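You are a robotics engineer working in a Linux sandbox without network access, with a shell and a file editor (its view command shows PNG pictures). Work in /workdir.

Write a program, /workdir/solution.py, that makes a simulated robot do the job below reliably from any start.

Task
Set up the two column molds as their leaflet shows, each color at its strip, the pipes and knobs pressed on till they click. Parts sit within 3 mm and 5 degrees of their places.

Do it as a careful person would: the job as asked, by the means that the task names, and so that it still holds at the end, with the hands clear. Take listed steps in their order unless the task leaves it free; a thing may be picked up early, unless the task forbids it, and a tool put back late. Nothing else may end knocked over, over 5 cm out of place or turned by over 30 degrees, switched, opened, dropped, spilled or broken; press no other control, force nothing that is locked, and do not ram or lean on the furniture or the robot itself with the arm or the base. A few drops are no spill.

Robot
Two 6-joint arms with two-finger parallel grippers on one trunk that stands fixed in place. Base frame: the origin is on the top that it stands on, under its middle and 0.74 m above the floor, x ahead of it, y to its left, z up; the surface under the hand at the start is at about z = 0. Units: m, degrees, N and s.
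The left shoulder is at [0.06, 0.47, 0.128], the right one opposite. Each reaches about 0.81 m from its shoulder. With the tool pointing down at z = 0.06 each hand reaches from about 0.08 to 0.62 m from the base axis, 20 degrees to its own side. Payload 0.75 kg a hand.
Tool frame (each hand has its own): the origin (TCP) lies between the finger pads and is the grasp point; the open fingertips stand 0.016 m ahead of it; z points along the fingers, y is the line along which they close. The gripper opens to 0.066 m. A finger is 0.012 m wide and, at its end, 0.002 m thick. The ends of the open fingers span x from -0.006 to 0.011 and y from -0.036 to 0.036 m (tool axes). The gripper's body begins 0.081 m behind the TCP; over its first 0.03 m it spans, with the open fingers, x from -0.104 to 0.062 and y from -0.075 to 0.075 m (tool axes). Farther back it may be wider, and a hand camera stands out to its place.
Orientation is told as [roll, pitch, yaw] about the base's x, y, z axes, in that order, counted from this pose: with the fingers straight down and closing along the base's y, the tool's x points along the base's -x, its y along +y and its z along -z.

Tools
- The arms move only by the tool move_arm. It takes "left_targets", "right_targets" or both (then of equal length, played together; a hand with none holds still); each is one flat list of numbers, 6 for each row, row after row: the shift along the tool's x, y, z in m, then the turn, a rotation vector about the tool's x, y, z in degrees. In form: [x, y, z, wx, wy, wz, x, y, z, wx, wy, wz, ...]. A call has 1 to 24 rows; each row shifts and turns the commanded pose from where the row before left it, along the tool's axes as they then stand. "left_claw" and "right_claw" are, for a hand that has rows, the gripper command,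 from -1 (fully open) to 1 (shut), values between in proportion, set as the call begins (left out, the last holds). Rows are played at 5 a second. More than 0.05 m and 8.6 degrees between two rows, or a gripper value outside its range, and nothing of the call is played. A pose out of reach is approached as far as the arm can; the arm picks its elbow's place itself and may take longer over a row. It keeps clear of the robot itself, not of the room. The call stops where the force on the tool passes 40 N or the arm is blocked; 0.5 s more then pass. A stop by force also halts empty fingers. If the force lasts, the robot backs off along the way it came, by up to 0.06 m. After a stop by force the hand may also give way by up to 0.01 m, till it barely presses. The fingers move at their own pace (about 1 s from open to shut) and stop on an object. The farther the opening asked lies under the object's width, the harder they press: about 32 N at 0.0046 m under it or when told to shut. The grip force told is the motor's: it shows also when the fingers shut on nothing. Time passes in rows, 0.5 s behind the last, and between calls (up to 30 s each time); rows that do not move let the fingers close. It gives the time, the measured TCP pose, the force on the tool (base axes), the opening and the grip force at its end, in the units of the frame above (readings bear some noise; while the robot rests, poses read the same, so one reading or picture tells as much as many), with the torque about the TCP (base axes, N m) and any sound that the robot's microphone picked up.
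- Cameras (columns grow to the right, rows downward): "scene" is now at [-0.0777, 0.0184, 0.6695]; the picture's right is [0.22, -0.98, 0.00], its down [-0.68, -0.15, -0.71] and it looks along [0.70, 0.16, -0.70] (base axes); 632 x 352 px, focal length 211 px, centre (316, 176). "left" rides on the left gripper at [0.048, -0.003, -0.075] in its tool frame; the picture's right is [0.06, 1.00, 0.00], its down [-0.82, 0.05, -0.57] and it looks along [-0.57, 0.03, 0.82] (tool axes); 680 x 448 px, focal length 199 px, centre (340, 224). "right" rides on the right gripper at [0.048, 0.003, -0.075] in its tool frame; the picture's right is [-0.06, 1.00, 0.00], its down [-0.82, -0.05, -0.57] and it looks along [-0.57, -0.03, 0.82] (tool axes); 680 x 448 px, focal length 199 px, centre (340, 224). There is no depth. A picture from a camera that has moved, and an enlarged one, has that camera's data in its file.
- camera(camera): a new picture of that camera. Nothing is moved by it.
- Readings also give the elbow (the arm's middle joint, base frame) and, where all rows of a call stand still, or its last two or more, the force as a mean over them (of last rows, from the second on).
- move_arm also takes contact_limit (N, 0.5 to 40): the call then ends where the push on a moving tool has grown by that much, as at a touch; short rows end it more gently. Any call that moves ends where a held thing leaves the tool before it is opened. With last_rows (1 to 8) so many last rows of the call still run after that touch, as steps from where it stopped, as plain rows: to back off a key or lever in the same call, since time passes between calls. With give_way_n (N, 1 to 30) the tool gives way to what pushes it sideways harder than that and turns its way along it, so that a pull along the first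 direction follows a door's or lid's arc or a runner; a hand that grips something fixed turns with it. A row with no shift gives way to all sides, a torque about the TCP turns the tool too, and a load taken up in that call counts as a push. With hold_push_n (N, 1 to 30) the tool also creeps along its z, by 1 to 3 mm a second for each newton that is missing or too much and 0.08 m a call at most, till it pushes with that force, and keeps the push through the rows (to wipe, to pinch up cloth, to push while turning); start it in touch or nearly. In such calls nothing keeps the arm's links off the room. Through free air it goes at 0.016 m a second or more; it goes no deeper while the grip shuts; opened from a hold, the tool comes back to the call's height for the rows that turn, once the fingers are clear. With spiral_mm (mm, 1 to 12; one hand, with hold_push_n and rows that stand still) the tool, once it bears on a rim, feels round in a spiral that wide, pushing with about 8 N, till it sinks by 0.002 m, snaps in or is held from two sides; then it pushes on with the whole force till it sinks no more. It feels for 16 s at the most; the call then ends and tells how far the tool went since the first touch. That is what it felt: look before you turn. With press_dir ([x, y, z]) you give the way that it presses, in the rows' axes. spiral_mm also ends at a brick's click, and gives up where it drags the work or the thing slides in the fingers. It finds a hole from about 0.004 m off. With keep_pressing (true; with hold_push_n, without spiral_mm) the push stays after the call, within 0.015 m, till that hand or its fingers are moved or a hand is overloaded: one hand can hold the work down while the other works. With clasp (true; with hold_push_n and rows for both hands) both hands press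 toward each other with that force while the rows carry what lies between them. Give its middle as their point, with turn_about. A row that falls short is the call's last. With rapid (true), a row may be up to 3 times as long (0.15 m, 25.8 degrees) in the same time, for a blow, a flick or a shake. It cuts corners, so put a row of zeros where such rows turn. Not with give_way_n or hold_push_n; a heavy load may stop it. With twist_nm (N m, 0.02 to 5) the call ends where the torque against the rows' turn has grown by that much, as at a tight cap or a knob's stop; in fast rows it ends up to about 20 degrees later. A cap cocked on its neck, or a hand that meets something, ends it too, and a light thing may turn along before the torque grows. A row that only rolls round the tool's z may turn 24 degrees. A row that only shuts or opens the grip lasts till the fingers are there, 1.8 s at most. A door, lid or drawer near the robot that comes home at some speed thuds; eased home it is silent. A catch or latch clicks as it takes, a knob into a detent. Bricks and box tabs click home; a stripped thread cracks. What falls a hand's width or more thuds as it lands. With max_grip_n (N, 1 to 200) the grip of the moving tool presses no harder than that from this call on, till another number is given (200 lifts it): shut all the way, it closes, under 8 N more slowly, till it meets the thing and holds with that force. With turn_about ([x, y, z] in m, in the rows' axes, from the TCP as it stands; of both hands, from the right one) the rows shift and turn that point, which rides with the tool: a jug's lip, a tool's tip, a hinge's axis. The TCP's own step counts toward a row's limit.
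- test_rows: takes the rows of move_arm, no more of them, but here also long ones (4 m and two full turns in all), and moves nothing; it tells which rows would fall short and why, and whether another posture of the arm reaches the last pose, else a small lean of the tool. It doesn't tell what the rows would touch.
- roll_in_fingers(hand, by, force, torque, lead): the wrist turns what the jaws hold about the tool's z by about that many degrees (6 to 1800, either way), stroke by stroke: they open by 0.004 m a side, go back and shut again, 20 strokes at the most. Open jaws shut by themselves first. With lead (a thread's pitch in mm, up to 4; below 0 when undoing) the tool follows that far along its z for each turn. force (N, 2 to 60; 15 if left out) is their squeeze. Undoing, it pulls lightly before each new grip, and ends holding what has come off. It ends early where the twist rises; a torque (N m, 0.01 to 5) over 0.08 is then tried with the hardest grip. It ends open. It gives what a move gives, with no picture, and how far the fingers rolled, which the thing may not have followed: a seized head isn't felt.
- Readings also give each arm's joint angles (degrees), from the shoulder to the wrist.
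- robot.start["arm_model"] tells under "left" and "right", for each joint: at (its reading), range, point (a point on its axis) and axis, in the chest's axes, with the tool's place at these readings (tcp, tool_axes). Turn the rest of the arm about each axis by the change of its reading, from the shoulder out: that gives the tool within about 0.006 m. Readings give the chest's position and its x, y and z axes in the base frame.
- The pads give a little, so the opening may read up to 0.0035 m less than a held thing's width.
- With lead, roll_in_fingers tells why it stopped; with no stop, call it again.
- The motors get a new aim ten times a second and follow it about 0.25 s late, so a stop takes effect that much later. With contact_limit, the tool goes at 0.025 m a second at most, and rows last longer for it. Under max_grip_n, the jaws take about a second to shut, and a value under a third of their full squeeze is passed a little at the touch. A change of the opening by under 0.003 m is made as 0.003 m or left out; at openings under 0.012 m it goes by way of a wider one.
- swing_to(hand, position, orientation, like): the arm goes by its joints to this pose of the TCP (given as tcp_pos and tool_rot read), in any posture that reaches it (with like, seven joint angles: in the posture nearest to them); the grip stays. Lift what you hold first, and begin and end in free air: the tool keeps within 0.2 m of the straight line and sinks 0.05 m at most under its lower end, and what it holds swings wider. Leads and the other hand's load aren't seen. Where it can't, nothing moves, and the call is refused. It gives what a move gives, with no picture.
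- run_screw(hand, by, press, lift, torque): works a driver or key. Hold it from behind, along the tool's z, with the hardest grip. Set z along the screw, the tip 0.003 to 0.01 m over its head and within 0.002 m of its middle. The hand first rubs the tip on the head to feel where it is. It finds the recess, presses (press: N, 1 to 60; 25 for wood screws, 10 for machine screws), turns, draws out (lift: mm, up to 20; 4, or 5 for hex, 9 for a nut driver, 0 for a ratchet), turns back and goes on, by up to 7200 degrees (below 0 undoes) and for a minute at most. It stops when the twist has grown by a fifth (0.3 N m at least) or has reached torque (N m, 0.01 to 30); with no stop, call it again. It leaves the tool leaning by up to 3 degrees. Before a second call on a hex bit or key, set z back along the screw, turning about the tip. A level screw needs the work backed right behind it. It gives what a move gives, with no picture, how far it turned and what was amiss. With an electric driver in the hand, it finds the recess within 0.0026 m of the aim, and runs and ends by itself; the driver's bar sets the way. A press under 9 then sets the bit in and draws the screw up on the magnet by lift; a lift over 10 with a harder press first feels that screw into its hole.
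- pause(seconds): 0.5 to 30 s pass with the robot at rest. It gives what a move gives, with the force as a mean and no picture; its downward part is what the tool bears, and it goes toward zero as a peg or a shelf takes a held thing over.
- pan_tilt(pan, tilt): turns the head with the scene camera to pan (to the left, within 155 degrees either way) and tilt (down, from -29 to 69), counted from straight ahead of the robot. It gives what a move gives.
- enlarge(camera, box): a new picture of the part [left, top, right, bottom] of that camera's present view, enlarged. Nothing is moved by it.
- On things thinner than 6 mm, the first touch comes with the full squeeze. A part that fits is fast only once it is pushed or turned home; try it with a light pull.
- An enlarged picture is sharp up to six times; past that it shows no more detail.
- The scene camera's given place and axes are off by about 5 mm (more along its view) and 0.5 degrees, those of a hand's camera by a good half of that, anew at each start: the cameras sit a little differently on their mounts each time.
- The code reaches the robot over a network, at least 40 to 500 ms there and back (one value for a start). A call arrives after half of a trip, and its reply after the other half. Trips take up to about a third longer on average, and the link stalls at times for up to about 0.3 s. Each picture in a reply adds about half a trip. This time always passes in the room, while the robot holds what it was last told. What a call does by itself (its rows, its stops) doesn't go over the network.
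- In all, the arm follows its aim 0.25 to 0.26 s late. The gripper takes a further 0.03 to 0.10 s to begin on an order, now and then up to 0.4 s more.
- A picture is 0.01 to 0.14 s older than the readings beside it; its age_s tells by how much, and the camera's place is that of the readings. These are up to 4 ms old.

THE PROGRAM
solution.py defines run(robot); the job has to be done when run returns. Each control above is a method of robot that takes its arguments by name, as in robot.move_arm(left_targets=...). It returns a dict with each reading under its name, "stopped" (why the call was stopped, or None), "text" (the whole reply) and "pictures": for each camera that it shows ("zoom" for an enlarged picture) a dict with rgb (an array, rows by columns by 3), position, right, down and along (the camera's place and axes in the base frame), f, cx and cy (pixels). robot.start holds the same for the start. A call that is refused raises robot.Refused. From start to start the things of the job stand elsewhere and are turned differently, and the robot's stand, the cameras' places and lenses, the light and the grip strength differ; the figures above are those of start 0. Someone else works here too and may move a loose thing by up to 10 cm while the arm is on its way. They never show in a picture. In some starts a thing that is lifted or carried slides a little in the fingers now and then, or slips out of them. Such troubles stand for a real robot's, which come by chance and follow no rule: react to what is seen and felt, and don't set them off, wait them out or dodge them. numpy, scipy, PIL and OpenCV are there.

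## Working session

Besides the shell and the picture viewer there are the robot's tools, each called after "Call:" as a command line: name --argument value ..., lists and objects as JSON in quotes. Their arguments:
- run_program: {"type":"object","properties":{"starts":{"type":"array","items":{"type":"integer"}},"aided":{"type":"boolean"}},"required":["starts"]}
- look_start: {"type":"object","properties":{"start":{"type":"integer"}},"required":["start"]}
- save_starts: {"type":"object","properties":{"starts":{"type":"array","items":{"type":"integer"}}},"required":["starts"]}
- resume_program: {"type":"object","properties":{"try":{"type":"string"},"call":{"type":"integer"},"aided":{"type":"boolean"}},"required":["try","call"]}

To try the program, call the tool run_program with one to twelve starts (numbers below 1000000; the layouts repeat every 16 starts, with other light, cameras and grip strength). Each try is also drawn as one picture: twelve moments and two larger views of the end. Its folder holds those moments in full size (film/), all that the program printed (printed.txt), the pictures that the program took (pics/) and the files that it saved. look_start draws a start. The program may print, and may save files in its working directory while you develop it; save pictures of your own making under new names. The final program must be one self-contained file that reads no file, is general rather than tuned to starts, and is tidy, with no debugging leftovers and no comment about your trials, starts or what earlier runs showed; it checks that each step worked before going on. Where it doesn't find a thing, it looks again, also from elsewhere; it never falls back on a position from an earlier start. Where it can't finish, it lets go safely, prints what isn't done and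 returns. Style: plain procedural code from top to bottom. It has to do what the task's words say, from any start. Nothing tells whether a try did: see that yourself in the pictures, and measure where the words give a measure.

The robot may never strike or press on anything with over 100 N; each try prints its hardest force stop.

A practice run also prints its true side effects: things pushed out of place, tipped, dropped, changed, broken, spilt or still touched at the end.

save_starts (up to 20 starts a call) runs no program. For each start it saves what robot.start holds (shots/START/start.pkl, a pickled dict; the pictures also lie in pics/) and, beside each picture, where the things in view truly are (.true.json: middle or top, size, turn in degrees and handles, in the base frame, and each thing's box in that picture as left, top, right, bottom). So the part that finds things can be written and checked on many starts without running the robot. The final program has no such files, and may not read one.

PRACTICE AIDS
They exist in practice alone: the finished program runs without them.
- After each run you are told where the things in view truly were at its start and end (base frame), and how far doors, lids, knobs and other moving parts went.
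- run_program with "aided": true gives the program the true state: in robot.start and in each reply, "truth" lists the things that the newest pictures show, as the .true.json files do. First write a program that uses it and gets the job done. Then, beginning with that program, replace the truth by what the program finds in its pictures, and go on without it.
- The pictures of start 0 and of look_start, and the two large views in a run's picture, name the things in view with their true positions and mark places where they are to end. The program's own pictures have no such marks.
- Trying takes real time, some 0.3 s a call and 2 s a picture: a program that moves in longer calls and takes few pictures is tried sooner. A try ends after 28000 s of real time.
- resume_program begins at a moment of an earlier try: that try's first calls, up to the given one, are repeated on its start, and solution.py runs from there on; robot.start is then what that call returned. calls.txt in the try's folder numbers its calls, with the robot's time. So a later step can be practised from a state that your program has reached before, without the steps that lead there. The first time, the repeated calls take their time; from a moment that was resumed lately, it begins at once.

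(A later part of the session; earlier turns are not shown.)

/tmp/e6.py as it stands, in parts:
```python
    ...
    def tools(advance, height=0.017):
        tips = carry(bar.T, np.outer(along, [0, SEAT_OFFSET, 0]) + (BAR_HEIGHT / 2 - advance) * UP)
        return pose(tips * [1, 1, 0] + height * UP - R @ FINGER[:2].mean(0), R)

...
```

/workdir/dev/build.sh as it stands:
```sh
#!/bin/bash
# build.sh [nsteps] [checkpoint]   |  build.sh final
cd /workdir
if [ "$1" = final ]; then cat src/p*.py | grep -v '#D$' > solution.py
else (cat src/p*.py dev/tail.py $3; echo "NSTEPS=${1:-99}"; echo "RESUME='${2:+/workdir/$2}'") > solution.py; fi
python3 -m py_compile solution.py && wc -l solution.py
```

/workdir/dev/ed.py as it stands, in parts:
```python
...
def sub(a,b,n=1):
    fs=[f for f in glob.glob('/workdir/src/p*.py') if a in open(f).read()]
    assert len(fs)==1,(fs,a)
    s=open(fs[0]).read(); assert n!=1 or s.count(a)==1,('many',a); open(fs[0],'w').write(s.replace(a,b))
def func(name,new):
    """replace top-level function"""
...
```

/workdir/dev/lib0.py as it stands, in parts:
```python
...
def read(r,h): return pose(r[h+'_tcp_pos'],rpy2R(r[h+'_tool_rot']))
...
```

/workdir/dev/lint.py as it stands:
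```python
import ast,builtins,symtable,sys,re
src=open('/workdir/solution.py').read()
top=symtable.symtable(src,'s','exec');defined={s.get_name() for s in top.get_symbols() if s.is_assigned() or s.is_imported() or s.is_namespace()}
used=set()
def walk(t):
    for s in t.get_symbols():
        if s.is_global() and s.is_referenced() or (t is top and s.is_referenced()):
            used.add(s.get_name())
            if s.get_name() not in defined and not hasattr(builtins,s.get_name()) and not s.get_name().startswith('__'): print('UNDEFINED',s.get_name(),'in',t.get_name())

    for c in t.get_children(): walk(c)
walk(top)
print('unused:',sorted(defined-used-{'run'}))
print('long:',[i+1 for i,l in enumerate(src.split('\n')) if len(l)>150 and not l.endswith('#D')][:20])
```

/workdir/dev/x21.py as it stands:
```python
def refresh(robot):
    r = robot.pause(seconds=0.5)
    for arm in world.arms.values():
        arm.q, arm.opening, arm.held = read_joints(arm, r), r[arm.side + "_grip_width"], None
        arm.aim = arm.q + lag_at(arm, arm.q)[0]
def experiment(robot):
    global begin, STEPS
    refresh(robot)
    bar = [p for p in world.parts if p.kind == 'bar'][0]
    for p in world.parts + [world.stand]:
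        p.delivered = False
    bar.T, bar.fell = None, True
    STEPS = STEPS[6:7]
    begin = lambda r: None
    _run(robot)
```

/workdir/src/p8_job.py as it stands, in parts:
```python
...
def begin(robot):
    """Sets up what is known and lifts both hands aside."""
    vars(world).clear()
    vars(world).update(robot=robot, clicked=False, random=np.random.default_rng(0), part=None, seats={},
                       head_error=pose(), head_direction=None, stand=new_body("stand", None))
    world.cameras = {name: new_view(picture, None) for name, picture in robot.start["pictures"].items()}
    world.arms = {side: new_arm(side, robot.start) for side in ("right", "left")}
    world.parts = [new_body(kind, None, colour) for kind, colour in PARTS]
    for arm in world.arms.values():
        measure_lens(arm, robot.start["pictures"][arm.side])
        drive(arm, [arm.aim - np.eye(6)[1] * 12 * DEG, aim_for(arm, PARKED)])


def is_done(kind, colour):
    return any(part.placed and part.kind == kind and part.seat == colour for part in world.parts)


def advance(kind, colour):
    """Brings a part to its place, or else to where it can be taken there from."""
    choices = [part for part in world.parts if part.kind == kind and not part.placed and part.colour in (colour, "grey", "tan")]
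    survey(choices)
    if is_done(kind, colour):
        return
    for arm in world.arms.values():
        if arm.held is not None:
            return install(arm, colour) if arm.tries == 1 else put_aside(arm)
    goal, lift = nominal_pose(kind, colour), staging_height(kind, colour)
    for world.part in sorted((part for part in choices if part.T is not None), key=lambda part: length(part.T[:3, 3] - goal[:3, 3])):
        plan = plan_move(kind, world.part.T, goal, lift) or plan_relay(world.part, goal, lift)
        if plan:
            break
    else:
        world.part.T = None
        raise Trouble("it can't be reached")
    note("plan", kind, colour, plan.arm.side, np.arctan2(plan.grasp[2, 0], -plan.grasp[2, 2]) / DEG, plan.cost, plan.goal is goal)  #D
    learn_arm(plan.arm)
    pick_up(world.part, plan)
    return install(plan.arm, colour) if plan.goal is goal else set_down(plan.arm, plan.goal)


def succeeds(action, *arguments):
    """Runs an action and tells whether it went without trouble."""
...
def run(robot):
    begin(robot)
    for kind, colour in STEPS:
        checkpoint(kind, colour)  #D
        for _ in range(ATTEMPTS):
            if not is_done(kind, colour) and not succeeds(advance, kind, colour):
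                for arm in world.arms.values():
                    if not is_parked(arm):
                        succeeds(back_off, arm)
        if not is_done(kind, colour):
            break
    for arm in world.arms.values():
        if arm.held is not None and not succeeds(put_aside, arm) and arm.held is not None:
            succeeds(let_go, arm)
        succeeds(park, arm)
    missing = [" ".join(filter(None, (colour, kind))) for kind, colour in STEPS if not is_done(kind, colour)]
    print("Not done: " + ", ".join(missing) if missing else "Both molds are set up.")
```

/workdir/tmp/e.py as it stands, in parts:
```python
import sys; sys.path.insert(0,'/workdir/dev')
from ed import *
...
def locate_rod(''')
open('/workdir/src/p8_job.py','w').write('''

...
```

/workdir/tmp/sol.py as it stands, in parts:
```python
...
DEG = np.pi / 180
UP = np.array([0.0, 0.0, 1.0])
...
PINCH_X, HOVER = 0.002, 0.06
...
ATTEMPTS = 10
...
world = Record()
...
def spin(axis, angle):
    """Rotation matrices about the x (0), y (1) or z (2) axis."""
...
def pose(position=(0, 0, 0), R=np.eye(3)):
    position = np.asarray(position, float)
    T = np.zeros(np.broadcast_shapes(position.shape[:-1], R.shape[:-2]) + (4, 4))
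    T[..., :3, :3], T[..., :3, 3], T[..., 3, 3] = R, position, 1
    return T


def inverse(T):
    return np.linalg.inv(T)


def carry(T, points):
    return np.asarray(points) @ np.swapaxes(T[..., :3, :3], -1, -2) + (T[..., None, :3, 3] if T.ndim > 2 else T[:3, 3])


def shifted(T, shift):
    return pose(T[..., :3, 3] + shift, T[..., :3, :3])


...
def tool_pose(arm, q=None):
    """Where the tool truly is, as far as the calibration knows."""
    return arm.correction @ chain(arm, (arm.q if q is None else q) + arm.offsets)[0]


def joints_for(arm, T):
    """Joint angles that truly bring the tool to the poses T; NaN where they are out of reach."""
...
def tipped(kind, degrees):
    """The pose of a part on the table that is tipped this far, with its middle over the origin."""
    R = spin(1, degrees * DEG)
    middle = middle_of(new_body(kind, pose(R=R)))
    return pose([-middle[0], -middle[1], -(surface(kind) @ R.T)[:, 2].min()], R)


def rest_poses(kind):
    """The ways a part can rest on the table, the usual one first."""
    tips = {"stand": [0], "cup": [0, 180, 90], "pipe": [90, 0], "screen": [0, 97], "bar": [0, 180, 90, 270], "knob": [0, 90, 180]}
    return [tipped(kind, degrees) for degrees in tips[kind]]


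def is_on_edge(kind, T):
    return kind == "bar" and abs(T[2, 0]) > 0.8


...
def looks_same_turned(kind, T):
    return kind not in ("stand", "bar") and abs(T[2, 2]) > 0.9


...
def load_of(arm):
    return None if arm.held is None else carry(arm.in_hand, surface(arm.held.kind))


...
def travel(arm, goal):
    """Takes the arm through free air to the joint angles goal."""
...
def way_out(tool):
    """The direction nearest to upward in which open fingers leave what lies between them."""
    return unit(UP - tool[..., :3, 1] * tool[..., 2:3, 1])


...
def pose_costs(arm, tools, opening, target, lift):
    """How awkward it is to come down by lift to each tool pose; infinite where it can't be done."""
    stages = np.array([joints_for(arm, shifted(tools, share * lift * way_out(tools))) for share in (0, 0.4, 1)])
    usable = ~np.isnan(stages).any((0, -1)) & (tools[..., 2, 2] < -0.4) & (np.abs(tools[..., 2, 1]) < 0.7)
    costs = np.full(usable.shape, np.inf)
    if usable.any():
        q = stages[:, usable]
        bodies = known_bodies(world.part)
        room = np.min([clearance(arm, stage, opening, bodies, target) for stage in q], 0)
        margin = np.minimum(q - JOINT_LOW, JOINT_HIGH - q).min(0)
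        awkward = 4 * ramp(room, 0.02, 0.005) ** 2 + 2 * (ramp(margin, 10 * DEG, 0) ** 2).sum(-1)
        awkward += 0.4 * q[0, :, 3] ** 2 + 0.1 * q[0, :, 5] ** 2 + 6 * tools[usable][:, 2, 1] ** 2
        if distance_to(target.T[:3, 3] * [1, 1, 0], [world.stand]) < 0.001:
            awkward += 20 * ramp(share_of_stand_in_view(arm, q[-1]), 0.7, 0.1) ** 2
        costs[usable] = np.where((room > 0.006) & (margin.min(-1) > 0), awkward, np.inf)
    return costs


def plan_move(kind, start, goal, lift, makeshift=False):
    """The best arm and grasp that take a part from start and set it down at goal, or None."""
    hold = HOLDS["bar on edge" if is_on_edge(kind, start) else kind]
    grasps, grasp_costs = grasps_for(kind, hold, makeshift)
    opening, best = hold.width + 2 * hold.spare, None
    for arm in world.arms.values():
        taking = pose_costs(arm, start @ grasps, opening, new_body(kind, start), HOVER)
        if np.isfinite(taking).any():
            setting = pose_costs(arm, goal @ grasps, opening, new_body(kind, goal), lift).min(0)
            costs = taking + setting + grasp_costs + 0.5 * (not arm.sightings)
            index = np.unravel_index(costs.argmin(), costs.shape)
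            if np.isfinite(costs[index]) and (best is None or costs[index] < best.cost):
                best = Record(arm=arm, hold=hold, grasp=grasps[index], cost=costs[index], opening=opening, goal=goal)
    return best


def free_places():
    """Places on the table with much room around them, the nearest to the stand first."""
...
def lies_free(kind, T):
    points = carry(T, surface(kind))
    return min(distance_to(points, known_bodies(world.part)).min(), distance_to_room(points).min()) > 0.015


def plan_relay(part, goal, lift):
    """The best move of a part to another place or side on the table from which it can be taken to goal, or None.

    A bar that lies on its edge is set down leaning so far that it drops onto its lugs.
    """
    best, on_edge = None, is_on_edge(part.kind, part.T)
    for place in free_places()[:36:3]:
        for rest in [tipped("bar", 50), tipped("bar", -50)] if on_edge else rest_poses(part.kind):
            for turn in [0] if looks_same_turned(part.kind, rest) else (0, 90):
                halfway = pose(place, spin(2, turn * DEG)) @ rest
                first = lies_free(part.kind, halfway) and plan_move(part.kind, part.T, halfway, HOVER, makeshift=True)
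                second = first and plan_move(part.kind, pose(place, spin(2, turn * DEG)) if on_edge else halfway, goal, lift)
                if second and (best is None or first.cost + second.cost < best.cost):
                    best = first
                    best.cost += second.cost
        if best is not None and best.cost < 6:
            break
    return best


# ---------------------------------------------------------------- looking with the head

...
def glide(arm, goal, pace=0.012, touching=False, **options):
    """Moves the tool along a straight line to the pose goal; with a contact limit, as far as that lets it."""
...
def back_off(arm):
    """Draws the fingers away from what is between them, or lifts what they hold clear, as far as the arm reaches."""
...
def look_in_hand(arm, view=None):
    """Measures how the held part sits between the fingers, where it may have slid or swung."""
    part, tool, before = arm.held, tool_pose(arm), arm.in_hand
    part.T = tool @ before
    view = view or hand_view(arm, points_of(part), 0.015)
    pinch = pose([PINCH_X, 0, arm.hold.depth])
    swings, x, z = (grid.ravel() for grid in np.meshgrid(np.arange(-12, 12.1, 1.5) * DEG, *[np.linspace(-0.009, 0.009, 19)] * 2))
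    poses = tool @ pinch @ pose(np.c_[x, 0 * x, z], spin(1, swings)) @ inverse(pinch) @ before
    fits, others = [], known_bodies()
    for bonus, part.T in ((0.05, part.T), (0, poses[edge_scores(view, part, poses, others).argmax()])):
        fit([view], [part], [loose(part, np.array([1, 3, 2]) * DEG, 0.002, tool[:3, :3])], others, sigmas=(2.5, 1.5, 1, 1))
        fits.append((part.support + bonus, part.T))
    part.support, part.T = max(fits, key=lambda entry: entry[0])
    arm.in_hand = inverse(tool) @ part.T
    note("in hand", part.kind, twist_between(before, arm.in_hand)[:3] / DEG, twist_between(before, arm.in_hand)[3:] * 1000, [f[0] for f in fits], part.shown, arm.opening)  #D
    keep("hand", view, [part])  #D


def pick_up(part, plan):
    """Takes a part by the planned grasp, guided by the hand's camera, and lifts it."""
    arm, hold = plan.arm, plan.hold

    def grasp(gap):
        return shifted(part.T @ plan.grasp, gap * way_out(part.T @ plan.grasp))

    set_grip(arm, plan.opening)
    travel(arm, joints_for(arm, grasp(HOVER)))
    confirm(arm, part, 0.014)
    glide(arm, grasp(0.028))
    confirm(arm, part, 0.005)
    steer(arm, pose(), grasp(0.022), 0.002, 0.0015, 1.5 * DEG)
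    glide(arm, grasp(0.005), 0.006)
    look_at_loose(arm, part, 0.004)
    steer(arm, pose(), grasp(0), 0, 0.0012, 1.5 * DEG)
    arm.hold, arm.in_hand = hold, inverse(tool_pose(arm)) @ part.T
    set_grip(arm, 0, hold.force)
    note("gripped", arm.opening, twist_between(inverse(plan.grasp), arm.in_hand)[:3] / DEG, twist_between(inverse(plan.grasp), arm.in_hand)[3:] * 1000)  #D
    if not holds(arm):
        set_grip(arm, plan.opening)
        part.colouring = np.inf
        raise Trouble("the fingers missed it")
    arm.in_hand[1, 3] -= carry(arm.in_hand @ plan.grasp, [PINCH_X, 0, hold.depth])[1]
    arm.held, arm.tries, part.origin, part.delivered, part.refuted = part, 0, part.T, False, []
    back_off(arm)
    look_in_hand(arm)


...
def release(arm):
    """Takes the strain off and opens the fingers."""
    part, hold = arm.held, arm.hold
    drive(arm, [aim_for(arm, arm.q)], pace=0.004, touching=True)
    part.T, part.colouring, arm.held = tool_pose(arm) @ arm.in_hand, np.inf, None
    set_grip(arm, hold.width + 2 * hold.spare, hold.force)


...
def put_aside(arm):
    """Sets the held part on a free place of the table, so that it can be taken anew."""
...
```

```bash
cd /workdir && grep -h " in hand " runs/019*/log.txt runs/020*/log.txt | sed 's/[()]/ /g' | awk '{n=NF; a=$(n-3)+0; b=$(n-2)+0; m=(a>b?a:b); print $4, m}' | sort -k1,1 -k2,2n | awk '{c[$1]++; if(c[$1]<=8) s[$1]=s[$1]" "$2} END{for(k in c) print k, c[k], s[k]}'
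cat > /tmp/e11.py <<'E'
import sys; sys.path.insert(0,'/workdir/dev')
from ed import *
sub("(np.abs(tools[..., 2, 1]) < 0.7)","(np.abs(tools[..., 2, 1]) < 0.82)")
func('plan_relay','''
def plan_relay(part, goal, lift):
    """The best move of a part to another place or side on the table from which it can be taken to goal, or None.

    A bar that lies on its edge is set down leaning so far that it drops onto its lugs, or else just moved into the open.
    """
    best, on_edge = None, is_on_edge(part.kind, part.T)
    rests = [tipped("bar", degrees) for degrees in (37, -37, 90, -90)] if on_edge else rest_poses(part.kind)
    for place in free_places()[:36:3]:
        for rest in rests:
            for turn in [0] if looks_same_turned(part.kind, rest) else (0, 90):
                spot = pose(place, spin(2, turn * DEG))
                first = lies_free(part.kind, spot @ rest) and plan_move(part.kind, part.T, spot @ rest, HOVER, makeshift=True)
                second = first and plan_move(part.kind, spot if on_edge else spot @ rest, goal, lift)
                if second:
                    first.cost += second.cost + 20 * is_on_edge(part.kind, rest)
                    best = first if best is None or first.cost < best.cost else best
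        if best is not None and best.cost < 6:
            break
    return best
''')
sub("costs = taking + setting + grasp_costs + 0.5 * (not arm.sightings)","costs = taking + setting + grasp_costs + 0.5 * (not arm.sightings) + 0.5 * world.setbacks * world.random.random(taking.shape)")
sub("part=None, seats={},","part=None, setbacks=0, seats={},")
func('put_aside','''
def put_back(arm):
    """Returns the hand to where it took its part, lowers that till it rests, and opens the fingers."""
    travel(arm, joints_for(arm, shifted(arm.taken_at, HOVER * way_out(arm.taken_at))))
    look_in_hand(arm)
    resting = pose(arm.held.origin[:3, 3], arm.held.origin[:3, :3]) @ inverse(arm.in_hand)
    let_go(arm, arm.taken_at if np.isnan(joints_for(arm, resting)).any() else resting)


def let_go(arm, goal):
    glide(arm, shifted(goal, 0.02 * UP))
    glide(arm, shifted(goal, -0.003 * UP), 0.004, touching=True, contact_limit=15)
    release(arm)
    back_off(arm)
'''.replace("pose(arm.held.origin[:3, 3], arm.held.origin[:3, :3])","arm.held.origin"))
import re
s=open('/workdir/src/p8_job.py').read()
s=re.sub(r'def let_go\(arm\):.*?\n\n\n','',s,flags=re.S);open('/workdir/src/p8_job.py','w').write(s)
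sub("else put_aside(arm)","else put_back(arm)")
sub('''        if arm.held is not None and not succeeds(put_aside, arm) and arm.held is not None:
            succeeds(let_go, arm)
''','''        if arm.held is not None and not succeeds(put_back, arm) and arm.held is not None:
            tool = tool_pose(arm)
            succeeds(let_go, arm, shifted(tool, -carry(tool, load_of(arm))[:, 2].min() * UP))
''')
sub("        for _ in range(ATTEMPTS):\n            if not is_done(kind, colour) and not succeeds(advance, kind, colour):\n",
    "        world.setbacks = 0\n        for _ in range(ATTEMPTS):\n            if not is_done(kind, colour) and not succeeds(advance, kind, colour):\n                world.setbacks += 1\n")
sub("arm.held, arm.tries, part.origin, part.delivered, part.refuted = part, 0, part.T, False, []",
    "arm.held, arm.tries, arm.taken_at = part, 0, tool_pose(arm)\n    part.origin, part.delivered, part.refuted = part.T, False, []")
sub('''    part.support, part.T = max(fits, key=lambda entry: entry[0])
    arm.in_hand = inverse(tool) @ part.T
''','''    part.support, part.T = max([*fits, (0.55, tool @ before)], key=lambda entry: entry[0])
    arm.in_hand = inverse(tool) @ part.T
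''')
E
python3 /tmp/e11.py; python3 dev/lint.py; sed -i 's/    refresh(robot)/    refresh(robot); world.setbacks = 0/' dev/x21.py; dev/build.sh 99 runs/019_start4/cp_bar_None.pkl dev/x21.py
```

```text
screen 109  0.88 0.91 0.93 0.93 0.93 0.94 0.94 0.94
pipe 127  0.541 0.561 0.591 0.636 0.645 0.668 0.677 0.685
knob 102  0.9 0.92 0.93 0.94 0.94 0.95 0.95 0.96
cup 143  0.695 0.87 0.87 0.9 0.9 0.91 0.92 0.93
bar 53  0.538 0.96 0.96 0.98 0.99 0.99 0.99 0.99
unused: ['_copy']
long: [1763, 1776, 1778, 1782]
1835 solution.py
```

Call:
resume_program --try "019_start4" --call 307

```text
start 4: the program ran to its end; ended at 627 s after 112 calls; force stops 0; side effects: none; picture: runs/027_start4/film.png
truly, at the start (base frame, m): pipe end cup middle [0.484, 0.176, 0.012], turned 180.0 degrees; pink flower screen middle [0.332, 0.253, 0.071], turned -62.0 degrees; pipe end cup middle [0.268, -0.061, 0.012], turned 151.0 degrees; blue star screen middle [0.375, -0.042, 0.071], turned 117.0 degrees; wooden guide bar middle [0.47, 0.052, 0.008], turned -105.0 degrees; clear mold pipe middle [0.467, 0.288, 0.025], turned 155.0 degrees; pink pull knob middle [0.276, 0.108, 0.01], turned 78.0 degrees; clear mold pipe middle [0.466, -0.182, 0.025], turned -98.0 degrees; blue pull knob middle [0.194, 0.119, 0.01], turned -136.0 degrees; heart block middle [0.375, -0.2, 0.014], turned -93.0 degrees; letter n block middle [0.305, -0.2, 0.014], turned -94.0 degrees; column mold stand middle [0.365, 0.1, 0.011], turned -90.0 degrees; letter o block middle [0.375, -0.255, 0.014], turned -87.0 degrees; letter p block middle [0.305, -0.255, 0.014], turned -85.0 degrees; column mold leaflet middle [0.629, 0.1, 0.133], turned -90.0 degrees; red clamp nut middle [0.27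, -0.35, 0.007], turned 0.0 degrees
truly, at the end (base frame, m): pipe end cup middle [0.366, 0.146, 0.024], turned -72.0 degrees; pink flower screen middle [0.367, 0.146, 0.089], turned -73.0 degrees; pipe end cup middle [0.366, 0.054, 0.024], turned -179.0 degrees; blue star screen middle [0.366, 0.054, 0.089], turned 116.0 degrees; wooden guide bar middle [0.367, 0.1, 0.121], turned -90.0 degrees; clear mold pipe middle [0.366, 0.054, 0.068], turned 41.0 degrees; pink pull knob middle [0.276, 0.108, 0.01], turned 78.0 degrees; clear mold pipe middle [0.366, 0.146, 0.068], turned -149.0 degrees; blue pull knob middle [0.194, 0.119, 0.01], turned -136.0 degrees; embosser bed middle [0.365, -0.39, 0.022], turned -90.0 degrees; embosser leaflet middle [0.629, -0.39, 0.133], turned -90.0 degrees; clamp frame middle [0.47, -0.39, 0.005], turned -90.0 degrees; red clamp nut middle [0.27, -0.43, 0.007], turned 0.0 degrees; red clamp nut middle [0.27, -0.35, 0.007], turned 0.0 degrees; letter o block middle [0.375, -0.255, 0.014], turned -87.0 degrees; letter p block middle [0.305, -0.255, 0.014], turned -85.0 degrees
Trouble: it lies the other way round
Both molds are set up.
```

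```bash
cd /workdir && cat dev/build.sh && wc -l src/*.py
```

```text
#!/bin/bash
# build.sh [nsteps] [checkpoint]   |  build.sh final
cd /workdir
if [ "$1" = final ]; then cat src/p*.py | grep -v '#D$' > solution.py
else (cat src/p*.py dev/tail.py $3; echo "NSTEPS=${1:-99}"; echo "RESUME='${2:+/workdir/$2}'") > solution.py; fi
python3 -m py_compile solution.py && wc -l solution.py
  152 src/p1_head.py
  147 src/p2_arm.py
  289 src/p3_edges.py
  198 src/p4_find.py
  251 src/p5_plan.py
  306 src/p6_look.py
  337 src/p7_handle.py
   76 src/p8_job.py
 1756 total
```

```bash
cd /workdir && cat src/p1_head.py src/p2*.py
```

```text
"""Sets up the two column molds in the leaflet's order: cups, pipes, screens, guide bar, knobs.

Parts are found by colour in the head camera and measured by fitting their edges. The stand is the
reference that all three cameras and both arms are calibrated against. Units: m, rad, N.
"""
import re
from functools import lru_cache, partial
from itertools import compress, product
from types import SimpleNamespace as Record

import cv2
import numpy as np
from scipy import ndimage
from scipy.optimize import least_squares
from scipy.spatial import ConvexHull
from scipy.spatial.transform import Rotation

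DEG = np.pi / 180
UP = np.array([0.0, 0.0, 1.0])

# The kit. A part's frame has z up, as assembled, and its origin in the middle of its foot.
STAND_HALF_WIDTH, STAND_HALF_LENGTH, STAND_HEIGHT = 0.042, 0.089, 0.022
SEAT_OFFSET, RECESS_RADIUS, RECESS_DEPTH = 0.046, 0.0289, 0.01
STRIP_NEAR, STRIP_FAR, STRIP_HALF_LENGTH = -0.0402, -0.0318, 0.0182
CUP_RADIUS, CUP_BORE, CUP_HEIGHT, CUP_CHAMFER, CUP_FLOOR = 0.028, 0.0253, 0.024, 0.0012, 0.006
PIPE_RADIUS, PIPE_BORE, PIPE_LENGTH, PIPE_CHAMFER = 0.025, 0.0224, 0.1, 0.0002
DISC_RADIUS, DISC_HEIGHT = 0.0212, 0.0035
ROD_RADIUS, ROD_LENGTH, ROD_TIP_RADIUS, ROD_TAPER = 0.004, 0.142, 0.0025, 0.002
BAR_HALF_WIDTH, BAR_HALF_LENGTH, BAR_HEIGHT, HOLE_RADIUS = 0.011, 0.08, 0.015, 0.00495
LUG_HALF_WIDTH, LUG_HALF_LENGTH, LUG_HEIGHT = 0.009, 0.0195, 0.004
KNOB_RADIUS, KNOB_HEIGHT, KNOB_ROUNDING, KNOB_BORE_DEPTH = 0.011, 0.02, 0.002, 0.012

# The arms.
SHOULDER = np.array([0.06, 0.47, 0.128])
UPPER_ARM, FOREARM, HAND_LENGTH = np.array([0.05955, 0.0, 0.3]), 0.3, 0.1998
FLANGE_TO_TOOL = np.array([[0.0, 0.0, 1.0], [0.0, 1.0, 0.0], [-1.0, 0.0, 0.0]])
TOOL_DOWN = np.diag([-1.0, 1.0, -1.0])
JOINT_LOW = np.array([-100, -26, 24, -100, 15, -170]) * DEG
JOINT_HIGH = np.array([100, 66, 165, 100, 121, 170]) * DEG
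PARKED = np.array([0, -15, 85, 0, 90, 0]) * DEG
STIFFNESS = np.array([60.0, 230.0, 235.0, 60.0, 150.0, 30.0])
SAG_PER_LEVER = np.array([0, 2.6, 1.3, 4.5, 1.7, 0]) * DEG
JOINT_PLAY = np.array([0.16, 0.6, 0.3, 0.12, 0.15, 0.14]) * DEG
FULL_OPENING = 0.066

# Corners of a finger in tool axes, y counted outward from the opening: four at the tip, four at the root.
FINGER = np.array([[-0.0019, 0.0, 0.0147], [0.0079, 0.0, 0.0147], [-0.0019, 0.0015, 0.0147], [0.0079, 0.0015, 0.0147],
                   [-0.024, 0.0061, -0.046], [0.02, 0.0061, -0.046], [-0.02, 0.0285, -0.046], [0.0199, 0.0285, -0.046]])
FINGER_CARRIAGE = ([-0.025, 0.0, -0.08], [0.024, 0.029, -0.042])
FINGER_RAIL = ([-0.038, -0.075, -0.1], [0.03, 0.075, -0.078])

# The other bulk of a hand, as boxes in tool axes: motor, depth camera, hand camera.
HAND_BOXES = (([-0.04, -0.022, -0.135], [0.02, 0.022, -0.1]), ([-0.112, -0.021, -0.137], [-0.06, 0.021, -0.095]),
              ([0.03, -0.014, -0.1], [0.062, 0.014, -0.07]))

# The table is mapped on this grid. Things on it that are no part of the kit count as this high.
GRID_STEP = 0.004
GRID_X, GRID_Y = np.arange(-0.1, 0.8, GRID_STEP), np.arange(-0.6, 0.76, GRID_STEP)
TABLE = np.stack(np.broadcast_arrays(GRID_X[:, None], GRID_Y, 0.0), -1)
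CLUTTER_HEIGHT, LEAFLET_HEIGHT, LEAFLET_SLOPE = 0.04, 0.27, np.tan(19 * DEG)

# How each kind is held: the width between the fingers, the spare room on each side when they open, the height
# of the pinch on the part and its depth in the tool, the squeeze, the tool's best tilt from the part's axis,
# and the share of its edges that have to show before the fingers close.
HOLDS = {
    "cup": Record(width=0.056, spare=0.005, height=0.018, depth=0.01, force=12, tilt=0, support=0.7),
    "pipe": Record(width=0.05, spare=0.008, height=0.058, depth=0.007, force=30, tilt=45, support=0.65),
    "screen": Record(width=0.008, spare=0.011, height=0.124, depth=0.007, force=20, tilt=0, support=0.7),
    "bar": Record(width=0.022, spare=0.008, height=0.0105, depth=0.01, force=20, tilt=0, support=0.75),
    "bar on edge": Record(width=0.0105, spare=0.005, height=0.006, depth=0.009, force=20, tilt=0, support=0.75),
    "knob": Record(width=0.022, spare=0.008, height=0.012, depth=0.009, force=30, tilt=0, support=0.7),
}
PINCH_X, HOVER = 0.002, 0.06

# Where each kind ends: the height of its foot, the kind that takes it, how far above that it is first looked at,
# its slant as it enters, and whether it is pressed on till it clicks.
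CUP_FOOT = STAND_HEIGHT - RECESS_DEPTH
PIPE_FOOT = CUP_FOOT + CUP_FLOOR
SEATS = {
    "cup": Record(height=CUP_FOOT, onto="stand", staging=0.025, slant=6 * DEG, clicks=False),
    "pipe": Record(height=PIPE_FOOT, onto="cup", staging=0.025, slant=0, clicks=True),
    "screen": Record(height=PIPE_FOOT, onto="pipe", staging=0.02, slant=0, clicks=False),
    "bar": Record(height=PIPE_FOOT + PIPE_LENGTH - LUG_HEIGHT, onto="screen", staging=0.04, slant=0, clicks=False),
    "knob": Record(height=PIPE_FOOT + ROD_LENGTH - KNOB_BORE_DEPTH, onto="screen", staging=0.04, slant=0, clicks=True),
}
PRESS_FORCES = (5, 10, 15, 20, 25, 30)
PARTS = [("screen", "pink"), ("screen", "blue"), ("knob", "pink"), ("knob", "blue"), ("bar", "tan"),
         ("pipe", "grey"), ("pipe", "grey"), ("cup", "grey"), ("cup", "grey")]
STEPS = [(kind, colour) for kind in SEATS for colour in ([None] if kind == "bar" else ["blue", "pink"])]
ATTEMPTS = 10
HEAD_DIRECTIONS = ((12, 58), (28, 52), (-5, 52))

world = Record()


class Trouble(Exception):
    """A step did not work."""


# ---------------------------------------------------------------- poses


def spin(axis, angle):
    """Rotation matrices about the x (0), y (1) or z (2) axis."""
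    angle = np.asarray(angle, float)
    i, j = (axis + 1) % 3, (axis + 2) % 3
    R = np.zeros(angle.shape + (3, 3))
    R[..., axis, axis] = 1
    R[..., i, i] = R[..., j, j] = np.cos(angle)
    R[..., j, i] = np.sin(angle)
    R[..., i, j] = -np.sin(angle)
    return R


def pose(position=(0, 0, 0), R=np.eye(3)):
    position = np.asarray(position, float)
    T = np.zeros(np.broadcast_shapes(position.shape[:-1], R.shape[:-2]) + (4, 4))
    T[..., :3, :3], T[..., :3, 3], T[..., 3, 3] = R, position, 1
    return T


def inverse(T):
    return np.linalg.inv(T)


def carry(T, points):
    return np.asarray(points) @ np.swapaxes(T[..., :3, :3], -1, -2) + (T[..., None, :3, 3] if T.ndim > 2 else T[:3, 3])


def shifted(T, shift):
    return pose(T[..., :3, 3] + shift, T[..., :3, :3])


def nudged(T, twist):
    """The pose turned about its origin by twist[:3] and shifted by twist[3:]."""
    return pose(T[:3, 3] + twist[3:], Rotation.from_rotvec(twist[:3]).as_matrix() @ T[:3, :3])


def twist_between(start, end):
    return np.r_[Rotation.from_matrix(end[:3, :3] @ start[:3, :3].T).as_rotvec(), end[:3, 3] - start[:3, 3]]


def length(vectors):
    return np.linalg.norm(vectors, axis=-1)


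def unit(vectors):
    return vectors / (length(vectors)[..., None] + 1e-12)


def lean(T):
    return np.arccos(np.clip(T[2, 2], -1, 1))


# ---------------------------------------------------------------- arm kinematics


def chain(arm, q):
    """Tool pose, points on the six joint axes and their directions, for joint angles as read."""
    q = np.asarray(q)
    turret = spin(2, arm.sign * q[..., 0])
    upper = turret @ spin(1, q[..., 1])
    fore = upper @ spin(1, q[..., 2] - np.pi / 2)
    rolled = fore @ spin(0, arm.sign * q[..., 3])
    flange = rolled @ spin(1, q[..., 4]) @ spin(0, arm.sign * q[..., 5])
    elbow = arm.shoulder + upper @ UPPER_ARM
    wrist = elbow + FOREARM * fore[..., 0]
    shoulder = np.broadcast_to(arm.shoulder, elbow.shape)
    points = [shoulder, shoulder, elbow, wrist, wrist, wrist]
    axes = [arm.sign * turret[..., 2], turret[..., 1], turret[..., 1],
            arm.sign * fore[..., 0], rolled[..., 1], arm.sign * flange[..., 0]]
    return pose(wrist + HAND_LENGTH * flange[..., 0], flange @ FLANGE_TO_TOOL), np.array(points), np.array(axes)


def tool_pose(arm, q=None):
    """Where the tool truly is, as far as the calibration knows."""
    return arm.correction @ chain(arm, (arm.q if q is None else q) + arm.offsets)[0]


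def joints_for(arm, T):
    """Joint angles that truly bring the tool to the poses T; NaN where they are out of reach."""
    T = inverse(arm.correction) @ T
    wrist = T[..., :3, 3] - HAND_LENGTH * T[..., :3, 2] - arm.shoulder
    heading, radius, height = np.arctan2(wrist[..., 1], wrist[..., 0]), length(wrist[..., :2]), wrist[..., 2]
    reach, upper = length(wrist), length(UPPER_ARM)
    rise = np.arctan2(height, radius) + np.arccos(np.clip((upper**2 + reach**2 - FOREARM**2) / (2 * upper * reach), -1, 1))
    slope = np.arctan2(height - upper * np.sin(rise), radius - upper * np.cos(rise))
    shoulder = np.arctan2(UPPER_ARM[2], UPPER_ARM[0]) - rise
    M = np.swapaxes(spin(2, heading) @ spin(1, -slope), -1, -2) @ T[..., :3, :3] @ FLANGE_TO_TOOL.T
    q = np.stack([arm.sign * heading, shoulder, np.pi / 2 - shoulder - slope,
                  arm.sign * np.arctan2(M[..., 1, 0], -M[..., 2, 0]), np.arccos(np.clip(M[..., 0, 0], -1, 1)),
                  arm.sign * np.arctan2(M[..., 0, 1], M[..., 0, 2])], -1) - arm.offsets
    reached = (reach < upper + FOREARM - 0.003) & np.all((q > JOINT_LOW - 2 * DEG) & (q < JOINT_HIGH + 2 * DEG), -1)
    return np.where(reached[..., None], q, np.nan)


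def jacobian(arm, q, point):
    """Turn of the tool and shift of a point that rides with it, for a turn of each joint."""
    _, points, axes = chain(arm, q)
    return np.c_[axes, np.cross(axes, point - points)].T


def read_joints(arm, reply):
    """The joint angles, refined with the finer readings of the tool's pose and the elbow."""
    q = np.delete(np.array(reply[arm.side + "_joint angles"], float), 2) * DEG
    turn = Rotation.from_euler("xyz", reply[arm.side + "_tool_rot"], degrees=True).as_matrix()
    T, points, _ = chain(arm, q)
    miss = twist_between(T, pose(reply[arm.side + "_tcp_pos"], turn @ TOOL_DOWN))
    at_elbow = jacobian(arm, q, points[2])[3:] * [1, 1, 0, 0, 0, 0]
    weights = np.r_[np.ones(9), np.full(6, 6.0)]
    A = np.vstack([np.eye(6), jacobian(arm, q, T[:3, 3]), at_elbow])
    b = np.r_[np.zeros(6), miss, reply[arm.side + "_elbow"] - points[2]]
    return q + np.linalg.lstsq(A * weights[:, None], b * weights, rcond=None)[0]


def new_arm(side, start):
    sign = -1 if side == "left" else 1
    arm = Record(side=side, sign=sign, shoulder=SHOULDER * [1, -sign, 1], offsets=np.zeros(6), mounting=pose(), correction=pose(),
                 sag=np.zeros(6), play=JOINT_PLAY, opening=start[side + "_grip_width"], held=None, sightings=[], lens_doubt=0.003)
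    arm.q = read_joints(arm, start)
    arm.aim = arm.q + 0.8 * lag_at(arm, arm.q)[0]
    arm.lens = inverse(tool_pose(arm)) @ camera_pose(start["pictures"][side])
    return arm


# ---------------------------------------------------------------- arm motion


def rows_along(arm, aims, pace):
    """Rows for move_arm that take the commanded joint angles through the given ones."""
    rows, last = [], arm.aim
    for aim in aims:
        count = 1
        while True:
            poses = chain(arm, np.linspace(last, aim, count + 1))[0]
            steps = inverse(poses[:-1]) @ poses[1:]
            turns = Rotation.from_matrix(steps[:, :3, :3]).as_rotvec(degrees=True)
            excess = max(length(steps[:, :3, 3]).max() / pace, length(turns).max() / min(8, 250 * pace))
            if excess <= 1:
                break
            count = int(count * excess) + 1
        rows += np.c_[steps[:, :3, 3], turns].tolist()
        last = aim
    return rows


def drive(arm, aims, pace=0.04, touching=False, **options):
    """Commands the joints through aims, at most pace metres a row. Tells whether that ran unstopped."""
    rows, before, stopped = rows_along(arm, aims, pace), arm.q, None
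    while rows and not stopped:
        batch, rows = rows[:24], rows[24:]
        reply = world.robot.move_arm(**{arm.side + "_targets": [x for row in batch for x in row]}, **options)
        stopped = reply["stopped"]
        heard(reply)  #D
        world.clicked = world.clicked or bool(re.search("heard:.*(snap|click)", reply["text"]))
    arm.q, arm.opening = read_joints(arm, reply), reply[arm.side + "_grip_width"]
    arm.force = np.array(reply[arm.side + "_ft_force"])  #D
    trace(arm, before, arm.aim, aims[-1], touching, stopped)  #D
    last_step = aims[-1] - [arm.aim, *aims][-2]
    arm.aim = arm.q + lag_at(arm, arm.q)[0] if stopped else aims[-1]
    if not stopped and not touching:
        learn_lag(arm, arm.q - before, last_step)
    if arm.held is not None and not holds(arm):
        arm.held.T, arm.held.fell, arm.held = None, True, None
        raise Trouble("it slipped out of the fingers")
    return not stopped


def holds(arm):
    return abs(arm.opening - arm.hold.width) < 0.0045


def lag_at(arm, q):
    """How far the joints trail their command at q: by the sag under the hand's weight, and by the play of their friction."""
    T, points, _ = chain(arm, q)
    lever = jacobian(arm, q, (points[3] + T[:3, 3]) / 2)[5]
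    return arm.sag + SAG_PER_LEVER * lever, arm.play * [1, max(-lever[1], 0.15) / 0.4, 1, 1, 1, 1]


def learn_lag(arm, moved, last_step):
    """Corrects sag and play by how far the joints trail their command after a move through free air."""
    sag, play = lag_at(arm, arm.q)
    excess = arm.aim - arm.q - sag
    way = np.where(np.abs(moved) > 0.1 * DEG, np.sign(moved), np.sign(excess) * (np.abs(excess) > play))
    way *= way * last_step >= [0, 1e-6, 0, 0, 0, 0]
    surprise = np.clip(excess - way * play, -DEG, DEG) * np.abs(way)
    arm.sag = arm.sag + surprise * np.where(np.abs(moved) > 3 * DEG, 0.2, 0.3)
    arm.play = np.clip(arm.play + 0.06 * way * surprise, 0.5 * JOINT_PLAY, 2 * JOINT_PLAY)


def aim_for(arm, q, last=None):
    """The command that brings the joints from last to q in spite of their sag and friction."""
    step, (sag, play) = q - (arm.q if last is None else last), lag_at(arm, q)
    return q + sag + play * np.where(np.abs(step) > 0.02 * DEG, np.sign(step), 0)


def set_grip(arm, opening, force=200):
    claw = float(np.clip(1 - 2 * opening / FULL_OPENING, -1, 1))
    drive(arm, [arm.aim], touching=True, max_grip_n=force, **{arm.side + "_claw": claw})
```

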